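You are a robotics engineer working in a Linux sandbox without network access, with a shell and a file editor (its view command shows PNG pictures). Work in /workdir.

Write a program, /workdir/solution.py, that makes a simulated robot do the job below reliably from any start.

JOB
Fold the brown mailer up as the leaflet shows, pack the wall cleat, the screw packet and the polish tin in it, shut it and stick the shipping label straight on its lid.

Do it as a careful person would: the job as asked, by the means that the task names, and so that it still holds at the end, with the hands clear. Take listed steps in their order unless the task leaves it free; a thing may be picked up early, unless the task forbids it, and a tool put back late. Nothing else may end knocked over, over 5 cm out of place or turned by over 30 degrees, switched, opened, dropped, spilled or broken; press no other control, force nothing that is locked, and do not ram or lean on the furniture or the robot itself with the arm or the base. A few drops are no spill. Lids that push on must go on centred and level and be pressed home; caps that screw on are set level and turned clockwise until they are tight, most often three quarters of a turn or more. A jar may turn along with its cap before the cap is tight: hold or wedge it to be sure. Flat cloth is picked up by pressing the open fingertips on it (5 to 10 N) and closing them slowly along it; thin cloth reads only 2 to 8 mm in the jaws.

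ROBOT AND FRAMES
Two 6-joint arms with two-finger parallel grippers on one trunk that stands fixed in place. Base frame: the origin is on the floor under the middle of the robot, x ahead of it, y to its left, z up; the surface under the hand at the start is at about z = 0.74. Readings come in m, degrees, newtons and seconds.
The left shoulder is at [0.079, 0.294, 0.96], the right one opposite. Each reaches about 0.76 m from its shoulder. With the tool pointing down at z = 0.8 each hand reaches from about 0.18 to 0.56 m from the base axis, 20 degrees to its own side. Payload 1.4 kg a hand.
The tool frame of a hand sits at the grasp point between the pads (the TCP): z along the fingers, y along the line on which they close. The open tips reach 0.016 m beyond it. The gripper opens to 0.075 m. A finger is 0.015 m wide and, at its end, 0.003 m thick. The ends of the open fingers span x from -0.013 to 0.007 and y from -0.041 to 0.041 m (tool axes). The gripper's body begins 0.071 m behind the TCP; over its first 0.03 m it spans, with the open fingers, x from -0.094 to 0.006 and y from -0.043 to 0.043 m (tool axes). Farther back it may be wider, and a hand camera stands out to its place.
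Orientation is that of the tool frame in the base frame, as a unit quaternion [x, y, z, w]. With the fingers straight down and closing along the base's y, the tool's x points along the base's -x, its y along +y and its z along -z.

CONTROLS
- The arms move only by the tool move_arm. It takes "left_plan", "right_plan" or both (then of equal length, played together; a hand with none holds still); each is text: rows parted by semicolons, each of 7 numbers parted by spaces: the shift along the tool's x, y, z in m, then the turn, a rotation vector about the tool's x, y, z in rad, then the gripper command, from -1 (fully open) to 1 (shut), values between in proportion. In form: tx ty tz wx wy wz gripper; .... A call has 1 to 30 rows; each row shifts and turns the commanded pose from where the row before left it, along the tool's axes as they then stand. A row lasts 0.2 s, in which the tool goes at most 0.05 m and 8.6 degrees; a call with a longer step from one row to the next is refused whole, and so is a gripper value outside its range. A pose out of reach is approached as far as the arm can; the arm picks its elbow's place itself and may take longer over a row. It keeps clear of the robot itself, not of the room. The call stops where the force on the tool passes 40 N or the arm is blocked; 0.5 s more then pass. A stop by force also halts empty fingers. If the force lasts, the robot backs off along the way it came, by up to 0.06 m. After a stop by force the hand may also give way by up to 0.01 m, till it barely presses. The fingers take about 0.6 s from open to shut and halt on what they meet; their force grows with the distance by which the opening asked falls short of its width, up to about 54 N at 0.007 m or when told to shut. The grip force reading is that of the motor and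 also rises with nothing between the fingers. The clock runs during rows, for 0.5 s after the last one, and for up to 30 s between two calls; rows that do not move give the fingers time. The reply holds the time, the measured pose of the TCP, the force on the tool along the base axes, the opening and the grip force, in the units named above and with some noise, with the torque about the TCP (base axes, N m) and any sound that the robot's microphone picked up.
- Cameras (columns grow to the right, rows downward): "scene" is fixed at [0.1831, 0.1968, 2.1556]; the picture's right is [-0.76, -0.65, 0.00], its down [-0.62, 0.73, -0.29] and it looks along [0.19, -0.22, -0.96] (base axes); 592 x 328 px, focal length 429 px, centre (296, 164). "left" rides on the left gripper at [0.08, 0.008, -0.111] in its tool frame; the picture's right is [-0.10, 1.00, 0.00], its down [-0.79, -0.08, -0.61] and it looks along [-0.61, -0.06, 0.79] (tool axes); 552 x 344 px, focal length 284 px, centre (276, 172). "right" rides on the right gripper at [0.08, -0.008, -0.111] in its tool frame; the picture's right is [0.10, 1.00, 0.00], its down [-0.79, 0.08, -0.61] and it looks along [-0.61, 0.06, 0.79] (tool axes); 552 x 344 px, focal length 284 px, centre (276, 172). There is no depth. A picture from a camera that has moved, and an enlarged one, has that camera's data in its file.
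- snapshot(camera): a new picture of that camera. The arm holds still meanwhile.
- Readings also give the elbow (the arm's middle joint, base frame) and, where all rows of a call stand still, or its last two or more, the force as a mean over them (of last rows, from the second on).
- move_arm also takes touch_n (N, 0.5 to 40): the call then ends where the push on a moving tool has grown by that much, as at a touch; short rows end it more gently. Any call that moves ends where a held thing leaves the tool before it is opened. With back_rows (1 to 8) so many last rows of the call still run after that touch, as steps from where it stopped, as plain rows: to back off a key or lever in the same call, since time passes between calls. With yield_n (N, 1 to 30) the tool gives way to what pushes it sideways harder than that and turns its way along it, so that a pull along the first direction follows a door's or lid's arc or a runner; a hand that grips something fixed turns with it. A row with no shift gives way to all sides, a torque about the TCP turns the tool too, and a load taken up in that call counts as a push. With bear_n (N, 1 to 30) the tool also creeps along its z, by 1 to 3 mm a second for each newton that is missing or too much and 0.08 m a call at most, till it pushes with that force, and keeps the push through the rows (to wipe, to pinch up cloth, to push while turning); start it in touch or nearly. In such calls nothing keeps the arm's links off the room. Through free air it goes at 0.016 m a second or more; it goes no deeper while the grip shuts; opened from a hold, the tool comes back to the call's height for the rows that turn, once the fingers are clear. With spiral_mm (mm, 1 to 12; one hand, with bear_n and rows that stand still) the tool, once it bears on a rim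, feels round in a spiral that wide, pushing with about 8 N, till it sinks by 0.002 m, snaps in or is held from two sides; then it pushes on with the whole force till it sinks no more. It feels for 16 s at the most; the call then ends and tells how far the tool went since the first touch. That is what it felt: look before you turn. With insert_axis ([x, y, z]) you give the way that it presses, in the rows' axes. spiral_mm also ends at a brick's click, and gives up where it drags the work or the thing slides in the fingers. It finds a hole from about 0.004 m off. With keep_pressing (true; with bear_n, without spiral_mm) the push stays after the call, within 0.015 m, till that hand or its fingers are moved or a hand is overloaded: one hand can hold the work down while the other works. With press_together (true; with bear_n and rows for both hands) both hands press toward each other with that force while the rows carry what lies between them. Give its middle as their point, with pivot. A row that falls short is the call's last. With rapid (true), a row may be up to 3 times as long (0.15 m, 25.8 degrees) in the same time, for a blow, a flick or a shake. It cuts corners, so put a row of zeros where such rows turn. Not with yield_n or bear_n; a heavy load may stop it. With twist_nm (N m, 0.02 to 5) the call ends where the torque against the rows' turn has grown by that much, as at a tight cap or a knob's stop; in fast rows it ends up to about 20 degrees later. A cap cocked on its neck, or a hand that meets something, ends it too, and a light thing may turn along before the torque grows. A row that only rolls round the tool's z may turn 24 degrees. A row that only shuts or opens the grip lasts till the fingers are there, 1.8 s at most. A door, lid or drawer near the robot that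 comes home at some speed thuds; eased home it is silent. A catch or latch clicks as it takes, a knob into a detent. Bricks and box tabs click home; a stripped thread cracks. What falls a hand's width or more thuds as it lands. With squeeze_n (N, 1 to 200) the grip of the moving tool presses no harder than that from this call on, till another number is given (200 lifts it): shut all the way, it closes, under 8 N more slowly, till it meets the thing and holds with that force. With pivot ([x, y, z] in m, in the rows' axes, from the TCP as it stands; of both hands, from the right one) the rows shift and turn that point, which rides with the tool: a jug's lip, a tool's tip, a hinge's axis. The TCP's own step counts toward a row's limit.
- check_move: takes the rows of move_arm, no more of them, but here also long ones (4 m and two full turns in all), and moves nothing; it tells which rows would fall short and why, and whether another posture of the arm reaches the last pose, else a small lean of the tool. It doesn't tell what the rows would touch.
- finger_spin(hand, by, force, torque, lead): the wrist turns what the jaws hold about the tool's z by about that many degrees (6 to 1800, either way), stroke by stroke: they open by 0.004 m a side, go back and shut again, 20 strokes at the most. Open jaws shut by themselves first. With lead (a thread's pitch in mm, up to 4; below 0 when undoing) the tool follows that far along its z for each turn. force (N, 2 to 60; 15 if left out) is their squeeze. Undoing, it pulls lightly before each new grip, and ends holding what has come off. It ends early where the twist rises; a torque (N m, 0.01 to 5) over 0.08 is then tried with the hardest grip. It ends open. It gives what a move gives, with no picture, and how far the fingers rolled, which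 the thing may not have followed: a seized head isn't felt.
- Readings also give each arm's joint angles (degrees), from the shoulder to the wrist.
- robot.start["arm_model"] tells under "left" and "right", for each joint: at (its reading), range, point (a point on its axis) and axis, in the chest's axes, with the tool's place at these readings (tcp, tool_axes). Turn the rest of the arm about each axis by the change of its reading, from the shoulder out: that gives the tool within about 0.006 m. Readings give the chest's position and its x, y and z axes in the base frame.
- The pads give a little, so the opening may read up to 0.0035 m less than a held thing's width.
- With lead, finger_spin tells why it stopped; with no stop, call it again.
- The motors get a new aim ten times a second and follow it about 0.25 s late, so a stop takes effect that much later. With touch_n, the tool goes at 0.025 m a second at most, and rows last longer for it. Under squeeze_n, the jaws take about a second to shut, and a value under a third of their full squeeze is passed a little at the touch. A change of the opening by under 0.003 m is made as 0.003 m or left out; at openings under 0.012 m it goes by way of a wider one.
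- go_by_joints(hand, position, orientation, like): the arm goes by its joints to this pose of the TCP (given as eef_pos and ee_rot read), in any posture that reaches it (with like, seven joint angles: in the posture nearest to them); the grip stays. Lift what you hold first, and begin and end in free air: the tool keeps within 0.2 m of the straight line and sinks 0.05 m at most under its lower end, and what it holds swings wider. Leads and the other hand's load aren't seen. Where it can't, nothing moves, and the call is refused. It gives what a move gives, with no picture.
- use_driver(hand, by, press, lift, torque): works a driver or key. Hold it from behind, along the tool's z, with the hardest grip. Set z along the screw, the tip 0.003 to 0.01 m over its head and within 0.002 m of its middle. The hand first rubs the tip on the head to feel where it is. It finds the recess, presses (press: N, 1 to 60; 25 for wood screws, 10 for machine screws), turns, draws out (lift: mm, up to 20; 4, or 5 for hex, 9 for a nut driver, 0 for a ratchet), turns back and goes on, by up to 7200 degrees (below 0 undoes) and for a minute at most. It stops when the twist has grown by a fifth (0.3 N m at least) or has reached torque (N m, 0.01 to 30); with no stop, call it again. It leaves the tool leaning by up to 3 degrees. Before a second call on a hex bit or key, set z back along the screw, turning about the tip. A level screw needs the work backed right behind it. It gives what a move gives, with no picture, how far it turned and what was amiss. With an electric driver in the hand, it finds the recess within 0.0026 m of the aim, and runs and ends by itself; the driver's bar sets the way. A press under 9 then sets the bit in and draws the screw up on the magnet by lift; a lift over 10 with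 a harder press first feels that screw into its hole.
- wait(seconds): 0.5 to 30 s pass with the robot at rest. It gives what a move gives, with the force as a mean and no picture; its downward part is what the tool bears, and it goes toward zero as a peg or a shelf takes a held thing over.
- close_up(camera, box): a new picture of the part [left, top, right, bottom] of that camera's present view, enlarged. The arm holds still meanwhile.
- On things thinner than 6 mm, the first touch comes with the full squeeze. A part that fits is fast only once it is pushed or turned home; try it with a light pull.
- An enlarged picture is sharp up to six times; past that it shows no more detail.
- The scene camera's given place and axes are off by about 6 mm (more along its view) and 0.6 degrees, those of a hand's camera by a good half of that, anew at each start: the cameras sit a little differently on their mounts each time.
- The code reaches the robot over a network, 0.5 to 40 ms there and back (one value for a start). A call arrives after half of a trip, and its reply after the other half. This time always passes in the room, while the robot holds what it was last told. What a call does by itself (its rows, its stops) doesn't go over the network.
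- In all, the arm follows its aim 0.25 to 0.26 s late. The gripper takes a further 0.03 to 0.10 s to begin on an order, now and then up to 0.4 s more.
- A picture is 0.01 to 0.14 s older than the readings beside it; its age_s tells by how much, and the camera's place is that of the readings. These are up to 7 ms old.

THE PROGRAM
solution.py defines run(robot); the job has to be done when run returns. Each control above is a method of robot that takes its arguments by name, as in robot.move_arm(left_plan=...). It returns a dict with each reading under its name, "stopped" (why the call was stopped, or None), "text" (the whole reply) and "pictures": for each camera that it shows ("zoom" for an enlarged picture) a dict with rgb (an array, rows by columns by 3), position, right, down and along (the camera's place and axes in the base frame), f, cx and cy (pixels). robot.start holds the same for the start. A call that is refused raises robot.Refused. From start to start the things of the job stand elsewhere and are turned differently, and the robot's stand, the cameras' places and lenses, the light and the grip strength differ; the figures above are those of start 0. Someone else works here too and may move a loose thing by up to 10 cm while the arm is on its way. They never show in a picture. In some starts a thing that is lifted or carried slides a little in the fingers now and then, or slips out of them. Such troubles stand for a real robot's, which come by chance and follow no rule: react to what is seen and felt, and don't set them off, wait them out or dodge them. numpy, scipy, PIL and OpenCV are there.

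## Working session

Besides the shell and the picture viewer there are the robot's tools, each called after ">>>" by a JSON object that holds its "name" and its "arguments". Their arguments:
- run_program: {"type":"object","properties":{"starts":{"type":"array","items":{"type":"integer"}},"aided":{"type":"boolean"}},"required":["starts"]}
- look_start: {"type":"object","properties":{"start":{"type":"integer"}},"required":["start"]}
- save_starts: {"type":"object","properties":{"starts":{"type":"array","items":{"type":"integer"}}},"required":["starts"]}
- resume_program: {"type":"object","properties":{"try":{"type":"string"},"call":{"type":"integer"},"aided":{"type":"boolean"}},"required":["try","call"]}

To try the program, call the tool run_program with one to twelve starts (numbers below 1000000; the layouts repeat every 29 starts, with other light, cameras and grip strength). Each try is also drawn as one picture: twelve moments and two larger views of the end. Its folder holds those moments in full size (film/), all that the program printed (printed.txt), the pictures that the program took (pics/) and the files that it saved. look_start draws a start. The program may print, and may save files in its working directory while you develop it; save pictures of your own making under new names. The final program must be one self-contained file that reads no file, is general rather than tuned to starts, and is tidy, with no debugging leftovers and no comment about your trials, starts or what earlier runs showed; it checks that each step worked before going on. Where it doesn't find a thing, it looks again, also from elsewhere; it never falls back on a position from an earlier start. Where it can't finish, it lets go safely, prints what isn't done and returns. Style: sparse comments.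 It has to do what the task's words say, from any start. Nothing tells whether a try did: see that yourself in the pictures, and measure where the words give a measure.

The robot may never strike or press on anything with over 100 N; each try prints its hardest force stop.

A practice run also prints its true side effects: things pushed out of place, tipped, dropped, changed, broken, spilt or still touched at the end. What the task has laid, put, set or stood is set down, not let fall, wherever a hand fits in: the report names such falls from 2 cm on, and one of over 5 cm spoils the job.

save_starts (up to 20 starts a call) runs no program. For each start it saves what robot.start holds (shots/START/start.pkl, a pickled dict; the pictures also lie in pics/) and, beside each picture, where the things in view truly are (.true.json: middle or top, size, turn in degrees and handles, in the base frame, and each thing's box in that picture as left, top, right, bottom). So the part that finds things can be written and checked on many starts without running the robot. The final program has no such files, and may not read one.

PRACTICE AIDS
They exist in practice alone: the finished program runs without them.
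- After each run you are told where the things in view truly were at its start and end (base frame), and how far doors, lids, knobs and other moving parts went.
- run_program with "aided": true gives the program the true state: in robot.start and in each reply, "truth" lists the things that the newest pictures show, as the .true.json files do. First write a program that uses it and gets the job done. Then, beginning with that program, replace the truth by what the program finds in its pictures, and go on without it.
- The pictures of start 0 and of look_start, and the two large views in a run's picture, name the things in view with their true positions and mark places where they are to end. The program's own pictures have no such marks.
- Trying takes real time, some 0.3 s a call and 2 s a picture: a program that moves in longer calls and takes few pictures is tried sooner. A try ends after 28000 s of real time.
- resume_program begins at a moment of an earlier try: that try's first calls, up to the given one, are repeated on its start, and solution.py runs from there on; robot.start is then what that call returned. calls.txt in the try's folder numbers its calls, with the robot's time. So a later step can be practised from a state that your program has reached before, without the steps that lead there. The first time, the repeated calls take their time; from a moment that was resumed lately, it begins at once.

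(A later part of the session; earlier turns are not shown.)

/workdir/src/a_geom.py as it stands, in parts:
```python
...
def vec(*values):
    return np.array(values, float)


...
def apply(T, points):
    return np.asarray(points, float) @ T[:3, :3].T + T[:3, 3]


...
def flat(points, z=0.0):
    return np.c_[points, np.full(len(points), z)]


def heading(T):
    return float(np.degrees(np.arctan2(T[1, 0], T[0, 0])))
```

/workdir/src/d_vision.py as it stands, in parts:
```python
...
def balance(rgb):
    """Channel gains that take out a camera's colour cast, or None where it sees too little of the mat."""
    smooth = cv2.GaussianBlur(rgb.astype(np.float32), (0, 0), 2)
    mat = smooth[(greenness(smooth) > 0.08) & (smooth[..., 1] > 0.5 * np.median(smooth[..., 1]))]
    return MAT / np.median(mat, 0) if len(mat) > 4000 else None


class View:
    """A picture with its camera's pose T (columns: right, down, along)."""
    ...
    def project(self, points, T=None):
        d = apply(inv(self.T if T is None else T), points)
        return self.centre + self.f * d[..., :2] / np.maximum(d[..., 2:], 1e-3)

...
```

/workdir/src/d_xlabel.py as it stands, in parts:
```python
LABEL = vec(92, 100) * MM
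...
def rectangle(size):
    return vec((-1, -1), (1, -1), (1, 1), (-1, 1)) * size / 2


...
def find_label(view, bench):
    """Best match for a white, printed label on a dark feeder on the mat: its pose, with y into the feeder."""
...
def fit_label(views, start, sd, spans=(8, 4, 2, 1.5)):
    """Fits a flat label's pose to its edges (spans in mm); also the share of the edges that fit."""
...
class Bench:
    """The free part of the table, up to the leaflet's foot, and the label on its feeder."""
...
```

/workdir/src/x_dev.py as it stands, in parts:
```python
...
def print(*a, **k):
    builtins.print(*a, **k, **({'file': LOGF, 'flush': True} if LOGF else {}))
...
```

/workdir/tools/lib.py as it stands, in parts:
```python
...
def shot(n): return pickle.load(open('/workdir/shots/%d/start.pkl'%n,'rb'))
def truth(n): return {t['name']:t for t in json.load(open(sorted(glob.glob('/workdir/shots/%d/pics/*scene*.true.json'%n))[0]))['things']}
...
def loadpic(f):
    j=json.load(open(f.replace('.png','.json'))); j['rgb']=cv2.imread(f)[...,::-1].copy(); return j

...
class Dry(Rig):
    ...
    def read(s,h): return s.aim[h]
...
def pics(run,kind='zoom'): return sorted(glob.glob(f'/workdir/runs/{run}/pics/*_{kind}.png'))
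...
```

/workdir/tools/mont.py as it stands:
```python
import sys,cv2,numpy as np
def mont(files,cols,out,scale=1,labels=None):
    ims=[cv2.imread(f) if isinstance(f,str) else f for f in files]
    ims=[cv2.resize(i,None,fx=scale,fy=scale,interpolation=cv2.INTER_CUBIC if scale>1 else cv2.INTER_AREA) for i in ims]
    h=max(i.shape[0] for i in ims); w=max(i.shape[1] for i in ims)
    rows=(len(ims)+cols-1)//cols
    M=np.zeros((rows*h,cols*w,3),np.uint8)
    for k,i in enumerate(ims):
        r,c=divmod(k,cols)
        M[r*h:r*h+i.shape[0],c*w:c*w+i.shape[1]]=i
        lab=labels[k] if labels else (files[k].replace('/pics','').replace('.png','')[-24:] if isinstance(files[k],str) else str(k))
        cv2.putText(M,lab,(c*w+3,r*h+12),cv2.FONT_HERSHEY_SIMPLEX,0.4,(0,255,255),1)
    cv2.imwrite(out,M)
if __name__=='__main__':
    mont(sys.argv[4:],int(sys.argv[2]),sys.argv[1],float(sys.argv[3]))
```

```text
truly, at the end (base frame, m): brown mailer middle [0.49, -0.072, 0.741], turned 62.0 degrees; wall cleat middle [0.38, 0.352, 0.748], turned 88.0 degrees; brown mailer inside top [0.486, -0.071, 0.743], turned 62.0 degrees; screw packet middle [0.516, 0.238, 0.748], turned -106.0 degrees; polish tin middle [0.411, 0.249, 0.748], turned 123.0 degrees; shipping label middle [0.428, -0.39, 0.815], turned -64.0 degrees; brown mailer left lid wing middle [0.259, -0.084, 0.741], turned to 0.0 degrees (shut 90.0, open 0.0); brown mailer lid middle [0.314, 0.02, 0.741], turned to -0.0 degrees (shut 90.0, open 0.0); brown mailer tuck flap middle [0.23, 0.064, 0.741], turned to -0.0 degrees (shut 90.0, open 0.0); brown mailer left back ear middle [0.342, -0.141, 0.741], turned to 0.0 degrees (shut 90.0, open 0.0); brown mailer back wall middle [0.401, -0.026, 0.741], turned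 to -0.0 degrees (shut 90.0, open 0.0); brown mailer right lid wing middle [0.368, 0.125, 0.741], turned to 0.0 degrees (shut 90.0, open 0.0); brown mailer left outer wall middle [0.426, -0.195, 0.741], turned to 0.0 degrees (shut 90.0, open 0.0); brown mailer right back ear middle [0.463, 0.088, 0.741], turned to 0.0 degrees (shut 90.0, open 0.0); brown mailer left wall top middle [0.408, -0.228, 0.741], turned to 0.0 degrees (shut 90.0, open 0.0); brown mailer left inner wall middle [0.391, -0.261, 0.741], turned to 0.0 degrees (shut 90.0, open 0.0)
truly, parts that move: brown mailer left inner wall turns from 90 (shut) to 0 (open) degrees: 0 at the start, 0 to 0 on the way, 0 at the end; brown mailer left wall top turns from 90 (shut) to 0 (open) degrees: 0 at the start, 0 to 0 on the way, 0 at the end; brown mailer left outer wall turns from 90 (shut) to 0 (open) degrees: 0 at the start, 0 to 0 on the way, 0 at the end; fence lock lever turns from 0 (shut) to 75 (open) degrees: -0 at the start, -0 to -0 on the way, -0 at the end; brown mailer left back ear turns from 90 (shut) to 0 (open) degrees: 0 at the start, 0 to 0 on the way, 0 at the end; brown mailer left front ear turns from 90 (shut) to 0 (open) degrees: -0 at the start, -0 to -0 on the way, -0 at the end; brown mailer left lid wing turns from 90 (shut) to 0 (open) degrees: 0 at the start, 0 to 0 on the way, 0 at the end; brown mailer right lid wing turns from 90 (shut) to 0 (open) degrees: 0 at the start, 0 to 0 on the way, 0 at the end
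FAILED look_round 9 Trouble('a pose was out of reach')

start 12: the program ran to its end; ended at 7 s after 12 calls; force stops 0; side effects: none; picture: runs/081_start12/film.png
truly, at the start (base frame, m): brown mailer middle [0.356, -0.05, 0.741], turned -82.0 degrees; wall cleat middle [0.343, 0.254, 0.748], turned 101.0 degrees; brown mailer inside top [0.36, -0.049, 0.743], turned -82.0 degrees; screw packet middle [0.514, 0.222, 0.748], turned -135.0 degrees; polish tin middle [0.543, 0.364, 0.748], turned 14.0 degrees; shipping label middle [0.352, -0.382, 0.815], turned -80.0 degrees; brown mailer front wall middle [0.258, -0.064, 0.741], turned to 0.0 degrees (shut 90.0, open 0.0); brown mailer left front ear middle [0.24, 0.064, 0.741], turned to -0.0 degrees (shut 90.0, open 0.0); brown mailer right front ear middle [0.277, -0.192, 0.741], turned to 0.0 degrees (shut 90.0, open 0.0); brown mailer left outer wall middle [0.337, 0.087, 0.741], turned to 0.0 degrees (shut 90.0, open 0.0); brown mailer right outer wall middle [0.376, -0.187, 0.741], turned to 0.0 degrees (shut 90.0, open 0.0); brown mailer back wall middle [0.456, -0.036, 0.741], turned to -0.0 degrees (shut 90.0, open 0.0); brown mailer left wall top middle [0.331, 0.124, 0.741], turned to 0.0 degrees (shut 90.0, open 0.0); brown mailer right wall top middle [0.382, -0.224, 0.741], turned to 0.0 degrees (shut 90.0, open 0.0); brown mailer left back ear middle [0.436, 0.092, 0.741], turned to 0.0 degrees (shut 90.0, open 0.0); brown mailer left inner wall middle [0.326, 0.161, 0.741], turned to 0.0 degrees (shut 90.0, open 0.0)
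truly, at the end (base frame, m): brown mailer middle [0.356, -0.05, 0.741], turned -82.0 degrees; wall cleat middle [0.343, 0.254, 0.748], turned 101.0 degrees; brown mailer inside top [0.36, -0.049, 0.743], turned -82.0 degrees; screw packet middle [0.514, 0.222, 0.748], turned -135.0 degrees; polish tin middle [0.543, 0.364, 0.748], turned 14.0 degrees; shipping label middle [0.352, -0.382, 0.815], turned -80.0 degrees; brown mailer front wall middle [0.258, -0.064, 0.741], turned to 0.0 degrees (shut 90.0, open 0.0); brown mailer left inner wall middle [0.326, 0.161, 0.741], turned to 0.0 degrees (shut 90.0, open 0.0); brown mailer left front ear middle [0.24, 0.064, 0.741], turned to -0.0 degrees (shut 90.0, open 0.0); brown mailer left outer wall middle [0.337, 0.087, 0.741], turned to 0.0 degrees (shut 90.0, open 0.0); brown mailer left wall top middle [0.331, 0.124, 0.741], turned to 0.0 degrees (shut 90.0, open 0.0); brown mailer right front ear middle [0.277, -0.192, 0.741], turned to 0.0 degrees (shut 90.0, open 0.0); brown mailer right outer wall middle [0.376, -0.187, 0.741], turned to 0.0 degrees (shut 90.0, open 0.0); brown mailer back wall middle [0.456, -0.036, 0.741], turned to -0.0 degrees (shut 90.0, open 0.0); brown mailer right wall top middle [0.382, -0.224, 0.741], turned to 0.0 degrees (shut 90.0, open 0.0); brown mailer left back ear middle [0.436, 0.092, 0.741], turned to 0.0 degrees (shut 90.0, open 0.0)
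truly, parts that move: brown mailer front wall turns from 90 (shut) to 0 (open) degrees: 0 at the start, 0 to 0 on the way, 0 at the end; brown mailer left front ear turns from 90 (shut) to 0 (open) degrees: -0 at the start, -0 to -0 on the way, -0 at the end; brown mailer right front ear turns from 90 (shut) to 0 (open) degrees: 0 at the start, 0 to 0 on the way, 0 at the end; brown mailer left outer wall turns from 90 (shut) to 0 (open) degrees: 0 at the start, 0 to 0 on the way, 0 at the end; brown mailer right outer wall turns from 90 (shut) to 0 (open) degrees: 0 at the start, 0 to 0 on the way, 0 at the end; brown mailer back wall turns from 90 (shut) to 0 (open) degrees: -0 at the start, -0 to -0 on the way, -0 at the end; brown mailer left wall top turns from 90 (shut) to 0 (open) degrees: 0 at the start, 0 to 0 on the way, 0 at the end; brown mailer right wall top turns from 90 (shut) to 0 (open) degrees: 0 at the start, 0 to 0 on the way, 0 at the end
FAILED look_round 9 Trouble('a pose was out of reach')

start 14: the program ran to its end; ended at 7 s after 12 calls; force stops 0; side effects: none; picture: runs/081_start14/film.png
truly, at the start (base frame, m): brown mailer middle [0.339, 0.052, 0.741], turned -116.0 degrees; wall cleat middle [0.228, 0.311, 0.748], turned -141.0 degrees; brown mailer inside top [0.343, 0.05, 0.743], turned -116.0 degrees; screw packet middle [0.509, 0.37, 0.748], turned -59.0 degrees; polish tin middle [0.509, 0.192, 0.748], turned -177.0 degrees; shipping label middle [0.248, -0.387, 0.815], turned -108.0 degrees; brown mailer right outer wall middle [0.278, -0.072, 0.741], turned to 0.0 degrees (shut 90.0, open 0.0); brown mailer right wall top middle [0.262, -0.106, 0.741], turned to 0.0 degrees (shut 90.0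, open 0.0); brown mailer right front ear middle [0.193, -0.021, 0.741], turned to -0.0 degrees (shut 90.0, open 0.0); brown mailer right inner wall middle [0.245, -0.14, 0.741], turned to 0.0 degrees (shut 90.0, open 0.0); brown mailer left front ear middle [0.308, 0.211, 0.741], turned to -0.0 degrees (shut 90.0, open 0.0); brown mailer right back ear middle [0.371, -0.108, 0.741], turned to 0.0 degrees (shut 90.0, open 0.0); brown mailer front wall middle [0.25, 0.096, 0.741], turned to 0.0 degrees (shut 90.0, open 0.0); brown mailer left outer wall middle [0.4, 0.175, 0.741], turned to 0.0 degrees (shut 90.0, open 0.0); brown mailer left wall top middle [0.417, 0.209, 0.741], turned to 0.0 degrees (shut 90.0, open 0.0); brown mailer left inner wall middle [0.433, 0.243, 0.741], turned to 0.0 degrees (shut 90.0, open 0.0)
truly, at the end (base frame, m): brown mailer middle [0.339, 0.052, 0.741], turned -116.0 degrees; wall cleat middle [0.228, 0.311, 0.748], turned -141.0 degrees; brown mailer inside top [0.343, 0.05, 0.743], turned -116.0 degrees; screw packet middle [0.509, 0.37, 0.748], turned -59.0 degrees; polish tin middle [0.509, 0.192, 0.748], turned -177.0 degrees; shipping label middle [0.248, -0.387, 0.815], turned -108.0 degrees; brown mailer left front ear middle [0.308, 0.211, 0.741], turned to -0.0 degrees (shut 90.0, open 0.0); brown mailer right outer wall middle [0.278, -0.072, 0.741], turned to 0.0 degrees (shut 90.0, open 0.0); brown mailer right wall top middle [0.262, -0.106, 0.741], turned to 0.0 degrees (shut 90.0, open 0.0); brown mailer right front ear middle [0.193, -0.021, 0.741], turned to -0.0 degrees (shut 90.0, open 0.0); brown mailer right inner wall middle [0.245, -0.14, 0.741], turned to 0.0 degrees (shut 90.0, open 0.0); brown mailer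 right back ear middle [0.371, -0.108, 0.741], turned to 0.0 degrees (shut 90.0, open 0.0); brown mailer left inner wall middle [0.433, 0.243, 0.741], turned to 0.0 degrees (shut 90.0, open 0.0); brown mailer left wall top middle [0.417, 0.209, 0.741], turned to 0.0 degrees (shut 90.0, open 0.0); brown mailer left outer wall middle [0.4, 0.175, 0.741], turned to 0.0 degrees (shut 90.0, open 0.0); brown mailer front wall middle [0.25, 0.096, 0.741], turned to 0.0 degrees (shut 90.0, open 0.0)
truly, parts that move: brown mailer right outer wall turns from 90 (shut) to 0 (open) degrees: 0 at the start, 0 to 0 on the way, 0 at the end; brown mailer right wall top turns from 90 (shut) to 0 (open) degrees: 0 at the start, 0 to 0 on the way, 0 at the end; brown mailer right front ear turns from 90 (shut) to 0 (open) degrees: -0 at the start, -0 to -0 on the way, -0 at the end; brown mailer right inner wall turns from 90 (shut) to 0 (open) degrees: 0 at the start, 0 to 0 on the way, 0 at the end; brown mailer left front ear turns from 90 (shut) to 0 (open) degrees: -0 at the start, -0 to -0 on the way, -0 at the end; brown mailer right back ear turns from 90 (shut) to 0 (open) degrees: 0 at the start, 0 to 0 on the way, 0 at the end; brown mailer front wall turns from 90 (shut) to 0 (open) degrees: 0 at the start, 0 to 0 on the way, 0 at the end; brown mailer left outer wall turns from 90 (shut) to 0 (open) degrees: 0 at the start, 0 to 0 on the way, 0 at the end
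FAILED look_round 9 Trouble('a pose was out of reach')

start 17: the program ran to its end; ended at 6 s after 12 calls; force stops 0; side effects: none; picture: runs/081_start17/film.png
truly, at the start (base frame, m): brown mailer middle [0.441, -0.206, 0.741], turned -98.0 degrees; wall cleat middle [0.414, 0.129, 0.748], turned 72.0 degrees; brown mailer inside top [0.445, -0.207, 0.743], turned -98.0 degrees; screw packet middle [0.63, -0.005, 0.748], turned -118.0 degrees; polish tin middle [0.658, 0.185, 0.748], turned -47.0 degrees; shipping label middle [0.451, -0.588, 0.815], turned -101.0 degrees; brown mailer right front ear middle [0.325, -0.321, 0.741], turned to -0.0 degrees (shut 90.0, open 0.0); brown mailer right inner wall middle [0.411, -0.417, 0.741], turned to 0.0 degrees (shut 90.0, open 0.0); brown mailer right wall top middle [0.416, -0.381, 0.741], turned to 0.0 degrees (shut 90.0, open 0.0); label feeder middle [0.483, -0.594, 0.777], turned -101.0 degrees; brown mailer right outer wall middle [0.421, -0.343, 0.741], turned to 0.0 degrees (shut 90.0, open 0.0); fence lock lever middle [0.69, 0.36, 0.935], turned to -0.0 degrees (shut 0.0, open 75.0); brown mailer front wall middle [0.342, -0.192, 0.741], turned to 0.0 degrees (shut 90.0, open 0.0); brown mailer right back ear middle [0.52, -0.349, 0.741], turned to 0.0 degrees (shut 90.0, open 0.0)
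truly, at the end (base frame, m): brown mailer middle [0.441, -0.206, 0.741], turned -98.0 degrees; wall cleat middle [0.414, 0.129, 0.748], turned 72.0 degrees; brown mailer inside top [0.445, -0.207, 0.743], turned -98.0 degrees; screw packet middle [0.63, -0.005, 0.748], turned -118.0 degrees; polish tin middle [0.658, 0.185, 0.748], turned -47.0 degrees; shipping label middle [0.451, -0.588, 0.815], turned -101.0 degrees; brown mailer left front ear middle [0.362, -0.064, 0.741], turned to -0.0 degrees (shut 90.0, open 0.0); brown mailer front wall middle [0.342, -0.192, 0.741], turned to 0.0 degrees (shut 90.0, open 0.0); brown mailer left outer wall middle [0.46, -0.07, 0.741], turned to 0.0 degrees (shut 90.0, open 0.0); brown mailer left wall top middle [0.466, -0.032, 0.741], turned to 0.0 degrees (shut 90.0, open 0.0); brown mailer left inner wall middle [0.471, 0.005, 0.741], turned to 0.0 degrees (shut 90.0, open 0.0); brown mailer right front ear middle [0.325, -0.321, 0.741], turned to -0.0 degrees (shut 90.0, open 0.0); brown mailer left back ear middle [0.557, -0.092, 0.741], turned to 0.0 degrees (shut 90.0, open 0.0); brown mailer back wall middle [0.54, -0.221, 0.741], turned to -0.0 degrees (shut 90.0, open 0.0); fence lock lever middle [0.69, 0.36, 0.935], turned to -0.0 degrees (shut 0.0, open 75.0); brown mailer right outer wall middle [0.421, -0.343, 0.741], turned to 0.0 degrees (shut 90.0, open 0.0)
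truly, parts that move: brown mailer right front ear turns from 90 (shut) to 0 (open) degrees: -0 at the start, -0 to -0 on the way, -0 at the end; brown mailer right inner wall turns from 90 (shut) to 0 (open) degrees: 0 at the start, 0 to 0 on the way, 0 at the end; brown mailer right wall top turns from 90 (shut) to 0 (open) degrees: 0 at the start, 0 to 0 on the way, 0 at the end; brown mailer right outer wall turns from 90 (shut) to 0 (open) degrees: 0 at the start, 0 to 0 on the way, 0 at the end; fence lock lever turns from 0 (shut) to 75 (open) degrees: -0 at the start, -0 to -0 on the way, -0 at the end; brown mailer front wall turns from 90 (shut) to 0 (open) degrees: 0 at the start, 0 to 0 on the way, 0 at the end; brown mailer right back ear turns from 90 (shut) to 0 (open) degrees: 0 at the start, 0 to 0 on the way, 0 at the end; brown mailer left front ear turns from 90 (shut) to 0 (open) degrees: -0 at the start, -0 to -0 on the way, -0 at the end
FAILED look_round 9 Trouble('a pose was out of reach')

start 20: the program ran to its end; ended at 52 s after 47 calls; force stops 0; side effects: none; picture: runs/081_start20/film.png
truly, at the start (base frame, m): brown mailer middle [0.321, -0.055, 0.741], turned -95.0 degrees; wall cleat middle [0.297, 0.3, 0.748], turned -31.0 degrees; brown mailer inside top [0.325, -0.056, 0.743], turned -95.0 degrees; screw packet middle [0.604, 0.186, 0.748], turned -148.0 degrees; polish tin middle [0.421, 0.269, 0.748], turned 176.0 degrees; shipping label middle [0.31, -0.445, 0.815], turned -61.0 degrees; brown mailer left inner wall middle [0.339, 0.157, 0.741], turned to 0.0 degrees (shut 90.0, open 0.0); brown mailer left wall top middle [0.336, 0.12, 0.741], turned to 0.0 degrees (shut 90.0, open 0.0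); brown mailer left outer wall middle [0.333, 0.082, 0.741], turned to 0.0 degrees (shut 90.0, open 0.0); brown mailer left back ear middle [0.43, 0.065, 0.741], turned to 0.0 degrees (shut 90.0, open 0.0); brown mailer right outer wall middle [0.309, -0.193, 0.741], turned to 0.0 degrees (shut 90.0, open 0.0); brown mailer back wall middle [0.421, -0.064, 0.741], turned to -0.0 degrees (shut 90.0, open 0.0); brown mailer left front ear middle [0.234, 0.082, 0.741], turned to -0.0 degrees (shut 90.0, open 0.0); brown mailer front wall middle [0.221, -0.047, 0.741], turned to 0.0 degrees (shut 90.0, open 0.0); brown mailer right back ear middle [0.408, -0.193, 0.741], turned to 0.0 degrees (shut 90.0, open 0.0); brown mailer right wall top middle [0.305, -0.231, 0.741], turned to 0.0 degrees (shut 90.0, open 0.0)
truly, at the end (base frame, m): brown mailer middle [0.321, -0.055, 0.741], turned -95.0 degrees; wall cleat middle [0.297, 0.3, 0.748], turned -31.0 degrees; brown mailer inside top [0.325, -0.056, 0.743], turned -95.0 degrees; screw packet middle [0.604, 0.186, 0.748], turned -148.0 degrees; polish tin middle [0.421, 0.269, 0.748], turned 176.0 degrees; shipping label middle [0.31, -0.445, 0.815], turned -61.0 degrees; label feeder middle [0.339, -0.429, 0.777], turned -61.0 degrees; brown mailer right inner wall middle [0.302, -0.268, 0.741], turned to 0.0 degrees (shut 90.0, open 0.0); brown mailer right wall top middle [0.305, -0.231, 0.741], turned to 0.0 degrees (shut 90.0, open 0.0); brown mailer right outer wall middle [0.309, -0.193, 0.741], turned to 0.0 degrees (shut 90.0, open 0.0); brown mailer right front ear middle [0.211, -0.176, 0.741], turned to -0.0 degrees (shut 90.0, open 0.0); brown mailer left inner wall middle [0.339, 0.157, 0.741], turned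 to 0.0 degrees (shut 90.0, open 0.0); brown mailer right back ear middle [0.408, -0.193, 0.741], turned to 0.0 degrees (shut 90.0, open 0.0); brown mailer left wall top middle [0.336, 0.12, 0.741], turned to 0.0 degrees (shut 90.0, open 0.0); brown mailer left front ear middle [0.234, 0.082, 0.741], turned to -0.0 degrees (shut 90.0, open 0.0); brown mailer left outer wall middle [0.333, 0.082, 0.741], turned to 0.0 degrees (shut 90.0, open 0.0)
truly, parts that move: brown mailer left inner wall turns from 90 (shut) to 0 (open) degrees: 0 at the start, 0 to 0 on the way, 0 at the end; brown mailer left wall top turns from 90 (shut) to 0 (open) degrees: 0 at the start, 0 to 0 on the way, 0 at the end; brown mailer left outer wall turns from 90 (shut) to 0 (open) degrees: 0 at the start, 0 to 0 on the way, 0 at the end; brown mailer left back ear turns from 90 (shut) to 0 (open) degrees: 0 at the start, 0 to 0 on the way, 0 at the end; brown mailer right outer wall turns from 90 (shut) to 0 (open) degrees: 0 at the start, 0 to 0 on the way, 0 at the end; brown mailer back wall turns from 90 (shut) to 0 (open) degrees: -0 at the start, -0 to -0 on the way, -0 at the end; brown mailer left front ear turns from 90 (shut) to 0 (open) degrees: -0 at the start, -0 to -0 on the way, -0 at the end; brown mailer front wall turns from 90 (shut) to 0 (open) degrees: 0 at the start, 0 to 0 on the way, 0 at the end
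DONE 47

start 22: the program ran to its end; ended at 51 s after 45 calls; force stops 0; side effects: none; picture: runs/081_start22/film.png
truly, at the start (base frame, m): brown mailer middle [0.515, -0.178, 0.741], turned -14.0 degrees; wall cleat middle [0.331, 0.3, 0.748], turned -175.0 degrees; brown mailer inside top [0.516, -0.174, 0.743], turned -14.0 degrees; screw packet middle [0.587, 0.233, 0.748], turned -179.0 degrees; polish tin middle [0.481, 0.326, 0.748], turned -159.0 degrees; shipping label middle [0.34, -0.44, 0.815], turned -67.0 degrees; brown mailer left inner wall middle [0.309, -0.125, 0.741], turned to 0.0 degrees (shut 90.0, open 0.0); brown mailer left wall top middle [0.345, -0.134, 0.741], turned to 0.0 degrees (shut 90.0, open 0.0); brown mailer left lid wing middle [0.451, 0.045, 0.741], turned to 0.0 degrees (shut 90.0, open 0.0); brown mailer left outer wall middle [0.382, -0.143, 0.741], turned to 0.0 degrees (shut 90.0, open 0.0); brown mailer left front ear middle [0.365, -0.241, 0.741], turned to -0.0 degrees (shut 90.0, open 0.0); brown mailer left back ear middle [0.414, -0.05, 0.741], turned to 0.0 degrees (shut 90.0, open 0.0); brown mailer lid middle [0.565, 0.015, 0.741], turned to 0.0 degrees (shut 90.0, open 0.0); brown mailer front wall middle [0.491, -0.274, 0.741], turned to 0.0 degrees (shut 90.0, open 0.0); brown mailer tuck flap middle [0.588, 0.106, 0.741], turned to -0.0 degrees (shut 90.0, open 0.0); brown mailer back wall middle [0.54, -0.081, 0.741], turned to -0.0 degrees (shut 90.0, open 0.0)
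truly, at the end (base frame, m): brown mailer middle [0.515, -0.178, 0.741], turned -14.0 degrees; wall cleat middle [0.331, 0.3, 0.748], turned -175.0 degrees; brown mailer inside top [0.516, -0.174, 0.743], turned -14.0 degrees; screw packet middle [0.587, 0.233, 0.748], turned -179.0 degrees; polish tin middle [0.481, 0.326, 0.748], turned -159.0 degrees; shipping label middle [0.34, -0.44, 0.815], turned -67.0 degrees; label feeder middle [0.37, -0.427, 0.777], turned -67.0 degrees; brown mailer left front ear middle [0.365, -0.241, 0.741], turned to -0.0 degrees (shut 90.0, open 0.0); brown mailer left inner wall middle [0.309, -0.125, 0.741], turned to 0.0 degrees (shut 90.0, open 0.0); brown mailer left wall top middle [0.345, -0.134, 0.741], turned to 0.0 degrees (shut 90.0, open 0.0); brown mailer left outer wall middle [0.382, -0.143, 0.741], turned to 0.0 degrees (shut 90.0, open 0.0); brown mailer front wall middle [0.491, -0.274, 0.741], turned to 0.0 degrees (shut 90.0, open 0.0); brown mailer left back ear middle [0.414, -0.05, 0.741], turned to 0.0 degrees (shut 90.0, open 0.0); brown mailer left lid wing middle [0.451, 0.045, 0.741], turned to 0.0 degrees (shut 90.0, open 0.0); brown mailer right front ear middle [0.616, -0.305, 0.741], turned to -0.0 degrees (shut 90.0, open 0.0); fence lock lever middle [0.64, 0.51, 0.935], turned to -0.0 degrees (shut 0.0, open 75.0)
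truly, parts that move: brown mailer left inner wall turns from 90 (shut) to 0 (open) degrees: 0 at the start, 0 to 0 on the way, 0 at the end; brown mailer left wall top turns from 90 (shut) to 0 (open) degrees: 0 at the start, 0 to 0 on the way, 0 at the end; brown mailer left lid wing turns from 90 (shut) to 0 (open) degrees: 0 at the start, 0 to 0 on the way, 0 at the end; brown mailer left outer wall turns from 90 (shut) to 0 (open) degrees: 0 at the start, 0 to 0 on the way, 0 at the end; brown mailer left front ear turns from 90 (shut) to 0 (open) degrees: -0 at the start, -0 to -0 on the way, -0 at the end; brown mailer left back ear turns from 90 (shut) to 0 (open) degrees: 0 at the start, 0 to 0 on the way, 0 at the end; brown mailer lid turns from 90 (shut) to 0 (open) degrees: 0 at the start, 0 to 0 on the way, 0 at the end; brown mailer front wall turns from 90 (shut) to 0 (open) degrees: 0 at the start, 0 to 0 on the way, 0 at the end
DONE 45

start 25: the program ran to its end; ended at 54 s after 47 calls; force stops 0; side effects: none; picture: runs/081_start25/film.png
truly, at the start (base frame, m): brown mailer middle [0.318, -0.039, 0.741], turned -90.0 degrees; wall cleat middle [0.315, 0.283, 0.748], turned -87.0 degrees; brown mailer inside top [0.322, -0.039, 0.743], turned -90.0 degrees; screw packet middle [0.588, 0.171, 0.748], turned -44.0 degrees; polish tin middle [0.448, 0.265, 0.748], turned -99.0 degrees; shipping label middle [0.281, -0.387, 0.815], turned -102.0 degrees; brown mailer left inner wall middle [0.319, 0.175, 0.741], turned to 0.0 degrees (shut 90.0, open 0.0); brown mailer left wall top middle [0.319, 0.137, 0.741], turned to 0.0 degrees (shut 90.0, open 0.0); brown mailer right outer wall middle [0.317, -0.177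, 0.741], turned to 0.0 degrees (shut 90.0, open 0.0); brown mailer left outer wall middle [0.319, 0.099, 0.741], turned to 0.0 degrees (shut 90.0, open 0.0); brown mailer back wall middle [0.418, -0.039, 0.741], turned to -0.0 degrees (shut 90.0, open 0.0); brown mailer right wall top middle [0.317, -0.214, 0.741], turned to 0.0 degrees (shut 90.0, open 0.0); brown mailer front wall middle [0.218, -0.038, 0.741], turned to 0.0 degrees (shut 90.0, open 0.0); brown mailer right back ear middle [0.416, -0.169, 0.741], turned to 0.0 degrees (shut 90.0, open 0.0); brown mailer right front ear middle [0.219, -0.168, 0.741], turned to -0.0 degrees (shut 90.0, open 0.0); brown mailer left back ear middle [0.417, 0.09, 0.741], turned to 0.0 degrees (shut 90.0, open 0.0)
truly, at the end (base frame, m): brown mailer middle [0.318, -0.039, 0.741], turned -90.0 degrees; wall cleat middle [0.315, 0.283, 0.748], turned -87.0 degrees; brown mailer inside top [0.322, -0.039, 0.743], turned -90.0 degrees; screw packet middle [0.588, 0.171, 0.748], turned -44.0 degrees; polish tin middle [0.448, 0.265, 0.748], turned -99.0 degrees; shipping label middle [0.281, -0.387, 0.815], turned -102.0 degrees; label feeder middle [0.313, -0.394, 0.777], turned -102.0 degrees; brown mailer right inner wall middle [0.317, -0.252, 0.741], turned to 0.0 degrees (shut 90.0, open 0.0); brown mailer right wall top middle [0.317, -0.214, 0.741], turned to 0.0 degrees (shut 90.0, open 0.0); brown mailer right outer wall middle [0.317, -0.177, 0.741], turned to 0.0 degrees (shut 90.0, open 0.0); brown mailer left inner wall middle [0.319, 0.175, 0.741], turned to 0.0 degrees (shut 90.0, open 0.0); brown mailer right front ear middle [0.219, -0.168, 0.741], turned to -0.0 degrees (shut 90.0, open 0.0); brown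 mailer left wall top middle [0.319, 0.137, 0.741], turned to 0.0 degrees (shut 90.0, open 0.0); brown mailer right back ear middle [0.416, -0.169, 0.741], turned to 0.0 degrees (shut 90.0, open 0.0); brown mailer left outer wall middle [0.319, 0.099, 0.741], turned to 0.0 degrees (shut 90.0, open 0.0); brown mailer left front ear middle [0.22, 0.091, 0.741], turned to -0.0 degrees (shut 90.0, open 0.0)
truly, parts that move: brown mailer left inner wall turns from 90 (shut) to 0 (open) degrees: 0 at the start, 0 to 0 on the way, 0 at the end; brown mailer left wall top turns from 90 (shut) to 0 (open) degrees: 0 at the start, 0 to 0 on the way, 0 at the end; brown mailer right outer wall turns from 90 (shut) to 0 (open) degrees: 0 at the start, 0 to 0 on the way, 0 at the end; brown mailer left outer wall turns from 90 (shut) to 0 (open) degrees: 0 at the start, 0 to 0 on the way, 0 at the end; brown mailer back wall turns from 90 (shut) to 0 (open) degrees: -0 at the start, -0 to -0 on the way, -0 at the end; brown mailer right wall top turns from 90 (shut) to 0 (open) degrees: 0 at the start, 0 to 0 on the way, 0 at the end; brown mailer front wall turns from 90 (shut) to 0 (open) degrees: 0 at the start, 0 to 0 on the way, 0 at the end; brown mailer right back ear turns from 90 (shut) to 0 (open) degrees: 0 at the start, 0 to 0 on the way, 0 at the end
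DONE 47
```

```bash
cd /workdir; for d in runs/081*; do echo $d; grep -h 'calib\|seen\|label\|Trouble' $d/log.txt | cut -c1-170; done
```

```text
runs/081_start10
[5] label 0.57 [ 419.2 -398.6] -93.7
[8] label 0.80 [ 417.7 -398.4] -93.8
    rig.bench.label = label = locate_label(rig)
  File "solution.py", line 955, in locate_label
    raise Trouble(stopped)
<run_path>.Trouble: a pose was out of reach
runs/081_start11
[5] label 0.76 [ 431.9 -406.5] -63.8
[8] label 0.76 [ 431.9 -406.5] -63.8
    rig.bench.label = label = locate_label(rig)
  File "solution.py", line 955, in locate_label
    raise Trouble(stopped)
<run_path>.Trouble: a pose was out of reach
runs/081_start12
[5] label 0.65 [ 352.3 -370.5] -80.4
[8] label 0.65 [ 352.3 -370.5] -80.4
    rig.bench.label = label = locate_label(rig)
  File "solution.py", line 955, in locate_label
    raise Trouble(stopped)
<run_path>.Trouble: a pose was out of reach
runs/081_start14
[5] label 0.30 [ 255.6 -396. ] -27.8
[8] label 0.30 [ 255.6 -396. ] -27.8
    rig.bench.label = label = locate_label(rig)
  File "solution.py", line 955, in locate_label
    raise Trouble(stopped)
<run_path>.Trouble: a pose was out of reach
runs/081_start17
[5] label 0.31 [ 450.9 -604.9] -101.2
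[8] label 0.49 [ 456.3 -597.7] -11.3
    rig.bench.label = label = locate_label(rig)
  File "solution.py", line 955, in locate_label
    raise Trouble(stopped)
<run_path>.Trouble: a pose was out of reach
runs/081_start20
[5] label 0.09 [ 319.9 -384.1] -39.2
[8] label 1.00 [ 300.3 -424.5] -61.4
[47] seen [317.  -56.4] -94.9 0.86 | (321 -55 -95 0) 
[47] calib [8, 8] 0.74 [-0.1  0.2  0.4  0.6  0.5 -0.5] [ 0.6 -0.4  0.5  0.1  1.  -3.8] [-1.3  2.7  5.1] [ 1.8  0.2 -2.1] [0.7 0.1] [ 0.  -0.   0.   0.   0.   0.5]
runs/081_start22
[5] label 0.61 [ 347.5 -438.5] -67.2
[8] label 0.99 [ 348.3 -438. ] -67.3
[45] seen [ 506.2 -169.5] -13.7 0.93 | (515 -178 -14 0) 
[45] calib [6, 8] 0.77 [-0.6  0.8 -0.   4.4  2.6  0.8] [ 0.6 -0.6  1.   0.9  0.   3.9] [ 0.  -0.3 -4.3] [-1.4  0.9 -2.8] [ 0.2 -1.2] [ 0.1 -0.1  0.   0.   0.   0.1]
runs/081_start25
[5] label 0.10 [ 276.4 -392.2] -35.8
[8] label 0.99 [ 282.4 -381.1] -101.7
[47] seen [315.1 -32.1] -89.4 0.82 | (318 -39 -90 0) 
[47] calib [8, 8] 0.83 [-0.1  0.5  0.   2.   3.6 -1.9] [ 1.7 -0.5  0.6 -1.1  2.4  3.5] [ 3.2  0.3 10.2] [-3.8  2.2  2.4] [0.2 0.1] [ 0. -0.  0.  0.  0.  0.]
runs/081_start4
[5] label 0.59 [ 405.7 -335.7] -116.1
[8] label 0.97 [ 405.9 -335.6] -116.0
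[47] seen [296.6 -40.8] -85.1 0.85 | (292 -35 -84 0) 
[47] calib [8, 8] 0.78 [ 1.   0.1 -0.2 -2.2 -0.4 -1.5] [-0.7 -0.3  0.3 -0.3  1.4 -2.4] [ 1.   1.2 -0.9] [8.6 0.8 1.5] [ 0.2 -0.6] [ 0.   0.1  0.   0.   0.  -0.1]
runs/081_start7
[5] label 0.50 [ 443.6 -386. ] -106.7
[8] label 0.50 [ 443.6 -386. ] -106.7
    rig.bench.label = label = locate_label(rig)
  File "solution.py", line 955, in locate_label
    raise Trouble(stopped)
<run_path>.Trouble: a pose was out of reach
runs/081_start8
[5] label 0.53 [ 548.9 -383.6] -74.2
[8] label 0.55 [ 548.9 -383.6] -74.2
    rig.bench.label = label = locate_label(rig)
  File "solution.py", line 955, in locate_label
    raise Trouble(stopped)
<run_path>.Trouble: a pose was out of reach
runs/081_start9
[5] label 0.72 [ 316.4 -400.1] -72.7
[8] label 0.72 [ 316.4 -400.1] -72.7
    rig.bench.label = label = locate_label(rig)
  File "solution.py", line 955, in locate_label
    raise Trouble(stopped)
<run_path>.Trouble: a pose was out of reach
```

```bash
cd /workdir && python3 tools/mont.py v/a.png 4 0.6 runs/081_start{7,8,9,12}/pics/00[58]_zoom.png runs/081_start{7,14,17,10}/pics/00[47]_scene.png; ls runs/081_start7/pics/*.png; grep -n "out of reach" -r runs/081_start7/calls.txt | head -3; tail -5 runs/081_start7/calls.txt | cut -c1-300
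```

```text
runs/081_start7/pics/000_left.png
runs/081_start7/pics/000_right.png
runs/081_start7/pics/000_scene.png
runs/081_start7/pics/002_scene.png
runs/081_start7/pics/004_scene.png
runs/081_start7/pics/005_zoom.png
runs/081_start7/pics/007_scene.png
runs/081_start7/pics/008_zoom.png
runs/081_start7/pics/010_scene.png
runs/081_start7/pics/011_left.png
runs/081_start7/pics/012_right.png
8 5.6 s close_up
9 7.0 s move_arm
10 7.1 s snapshot
11 7.1 s snapshot
12 7.2 s snapshot
```

View /workdir/v/a.png

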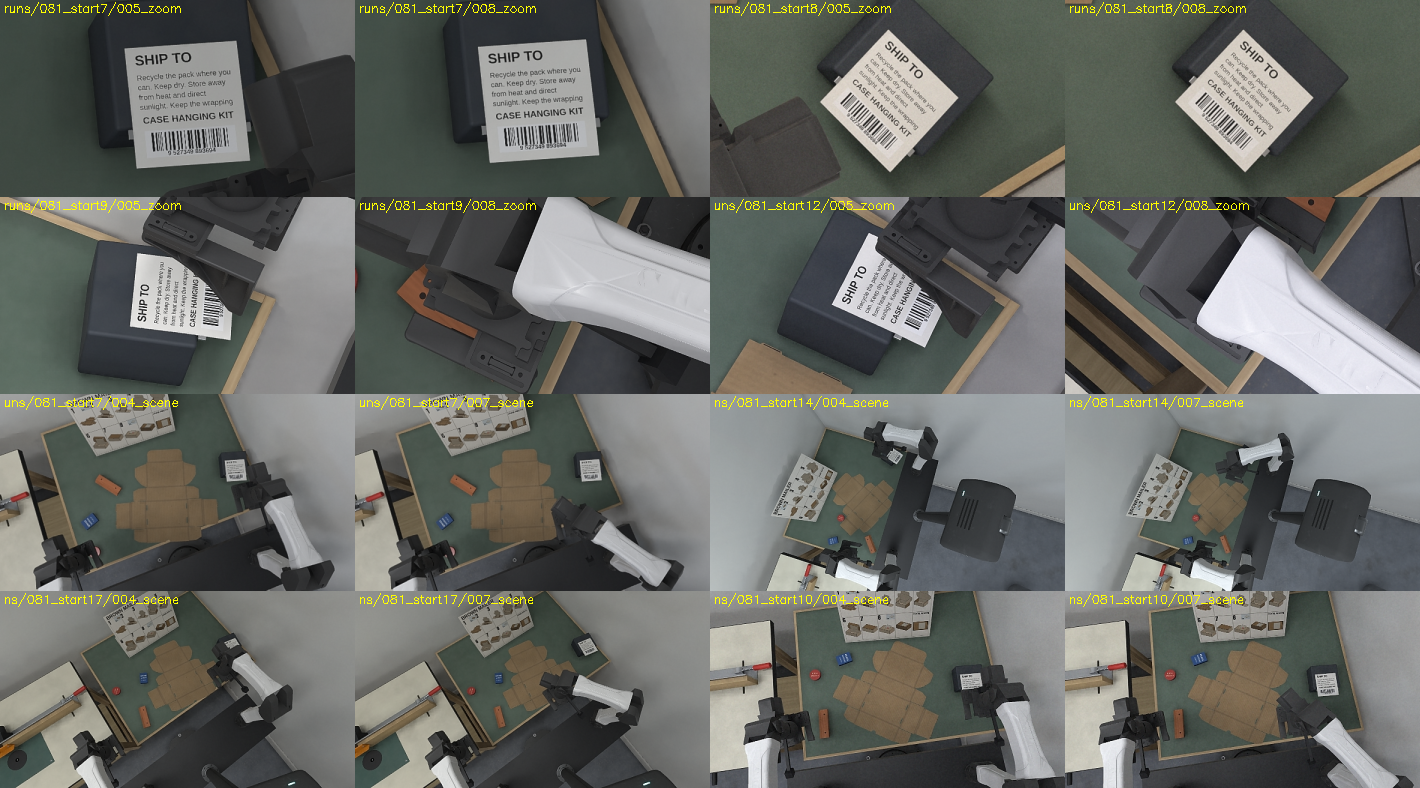

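```bash
cd /workdir && cat > /tmp/t1.py <<'E'
exec(open('/workdir/tools/lib.py').read())
for n in range(29):
    for k in [n]+[k for k in map(int,os.listdir('/workdir/shots')) if k%29==n%29]:
        l=truth(k).get('shipping label')
        if l: break
    builtins.print(n,l['size'],l['centre'],l['yaw'],np.round(shot(n)['pictures']['scene']['position'],2),end=' | ' if n%2==0 else '\n')
ims=[]
for n in (7,8,10,17):
    run='081_start%d'%n; g=balance(loadpic(pics(run,'scene')[0])['rgb'])
    sv=View(loadpic(pics(run,'scene')[3]),g); b=Bench([sv]); guess,sc=find_label(sv,b)
    v=View(loadpic(pics(run)[1]),g); T,share=fit_label([v],guess,vec(0.01, 0.01, 1e-4, 1e-4, 1e-4, 0.1), (14, 8, 4, 2, 1.5))
    builtins.print(n,sc,share,guess[:2,3],heading(guess),T[:2,3],heading(T))
    im=np.ascontiguousarray(v.rgb.clip(0,255).astype(np.uint8)[...,::-1])
    cv2.polylines(im,[np.round((v.project(apply(T,flat(rectangle(LABEL))))-0.5)*16).astype(np.int32)],True,(0,0,255),1,cv2.LINE_AA,4); ims.append(im)
cv2.imwrite('v/a.png',np.vstack([np.hstack(ims[:2]),np.hstack(ims[2:])]))
E
python3 /tmp/t1.py
```

```text
0 [0.092, 0.1, 0.0] [0.534, -0.397, 0.815] -81.0 [0.2 0.2 2.2] | 1 [0.092, 0.1, 0.0] [0.479, -0.401, 0.815] -53.0 [0.3 0.  1.8]
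2 [0.092, 0.1, 0.0] [0.49, -0.423, 0.815] -54.0 [0.2 0.  2.1] | 3 [0.092, 0.1, 0.0] [0.434, -0.47, 0.815] -103.0 [ 0.3 -0.1  1.9]
4 [0.092, 0.1, 0.0] [0.402, -0.331, 0.815] -116.0 [ 0.2 -0.1  1.8] | 5 [0.092, 0.1, 0.0] [0.335, -0.348, 0.815] -122.0 [ 0.2 -0.2  1.8]
6 [0.092, 0.1, 0.0] [0.56, -0.459, 0.815] -115.0 [ 0.4 -0.1  1.8] | 7 [0.092, 0.1, 0.0] [0.447, -0.383, 0.815] -107.0 [ 0.3 -0.   1.9]
8 [0.092, 0.1, 0.0] [0.537, -0.392, 0.815] -74.0 [ 0.3 -0.2  1.8] | 9 [0.092, 0.1, 0.0] [0.331, -0.395, 0.815] -73.0 [0.2 0.4 1.9]
10 [0.092, 0.1, 0.0] [0.418, -0.39, 0.815] -94.0 [0.2 0.  1.8] | 11 [0.092, 0.1, 0.0] [0.428, -0.39, 0.815] -64.0 [0.2 0.2 1.8]
12 [0.092, 0.1, 0.0] [0.352, -0.382, 0.815] -80.0 [0.2 0.3 1.8] | 13 [0.092, 0.1, 0.0] [0.498, -0.425, 0.815] -74.0 [ 0.3 -0.1  1.9]
14 [0.092, 0.1, 0.0] [0.248, -0.387, 0.815] -108.0 [0.2 0.  1.9] | 15 [0.092, 0.1, 0.0] [0.397, -0.412, 0.815] -88.0 [ 0.3 -0.2  1.8]
16 [0.092, 0.1, 0.0] [0.49, -0.328, 0.815] -81.0 [ 0.3 -0.2  1.8] | 17 [0.092, 0.1, 0.0] [0.451, -0.588, 0.815] -101.0 [0.2 0.1 1.9]
18 [0.092, 0.1, 0.0] [0.4, -0.392, 0.815] -70.0 [0.2 0.1 1.9] | 19 [0.092, 0.1, 0.0] [0.394, -0.358, 0.815] -76.0 [0.2 0.1 1.8]
20 [0.092, 0.1, 0.0] [0.31, -0.445, 0.815] -61.0 [ 0.2 -0.1  1.9] | 21 [0.092, 0.1, 0.0] [0.382, -0.481, 0.815] -90.0 [0.1 0.1 1.9]
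22 [0.092, 0.1, 0.0] [0.34, -0.44, 0.815] -67.0 [ 0.1 -0.2  2.2] | 23 [0.092, 0.1, 0.0] [0.263, -0.363, 0.815] -118.0 [ 0.  -0.   1.8]
24 [0.092, 0.1, 0.0] [0.387, -0.387, 0.815] -110.0 [ 0.  -0.1  1.8] | 25 [0.092, 0.1, 0.0] [0.281, -0.387, 0.815] -102.0 [ 0.3 -0.1  1.8]
26 [0.092, 0.1, 0.0] [0.333, -0.376, 0.815] -88.0 [0.2 0.1 1.9] | 27 [0.092, 0.1, 0.0] [0.343, -0.327, 0.815] -105.0 [-0.  -0.2  2.1]
28 [0.092, 0.1, 0.0] [0.484, -0.352, 0.815] -58.0 [ 0.3 -0.   1.9] | 7 0.5382207036018372 0.5 [ 0.4 -0.4] -102.0 [ 0.4 -0.4] -106.63805551991284
8 0.4549410939216614 0.55 [ 0.5 -0.4] -74.0 [ 0.5 -0.4] -74.23336245984905
10 0.7662782669067383 0.8 [ 0.4 -0.4] -94.0 [ 0.4 -0.4] -93.74797745839203
17 0.375492125749588 0.2875 [ 0.5 -0.6] -38.0 [ 0.5 -0.6] -18.152740160748085
```

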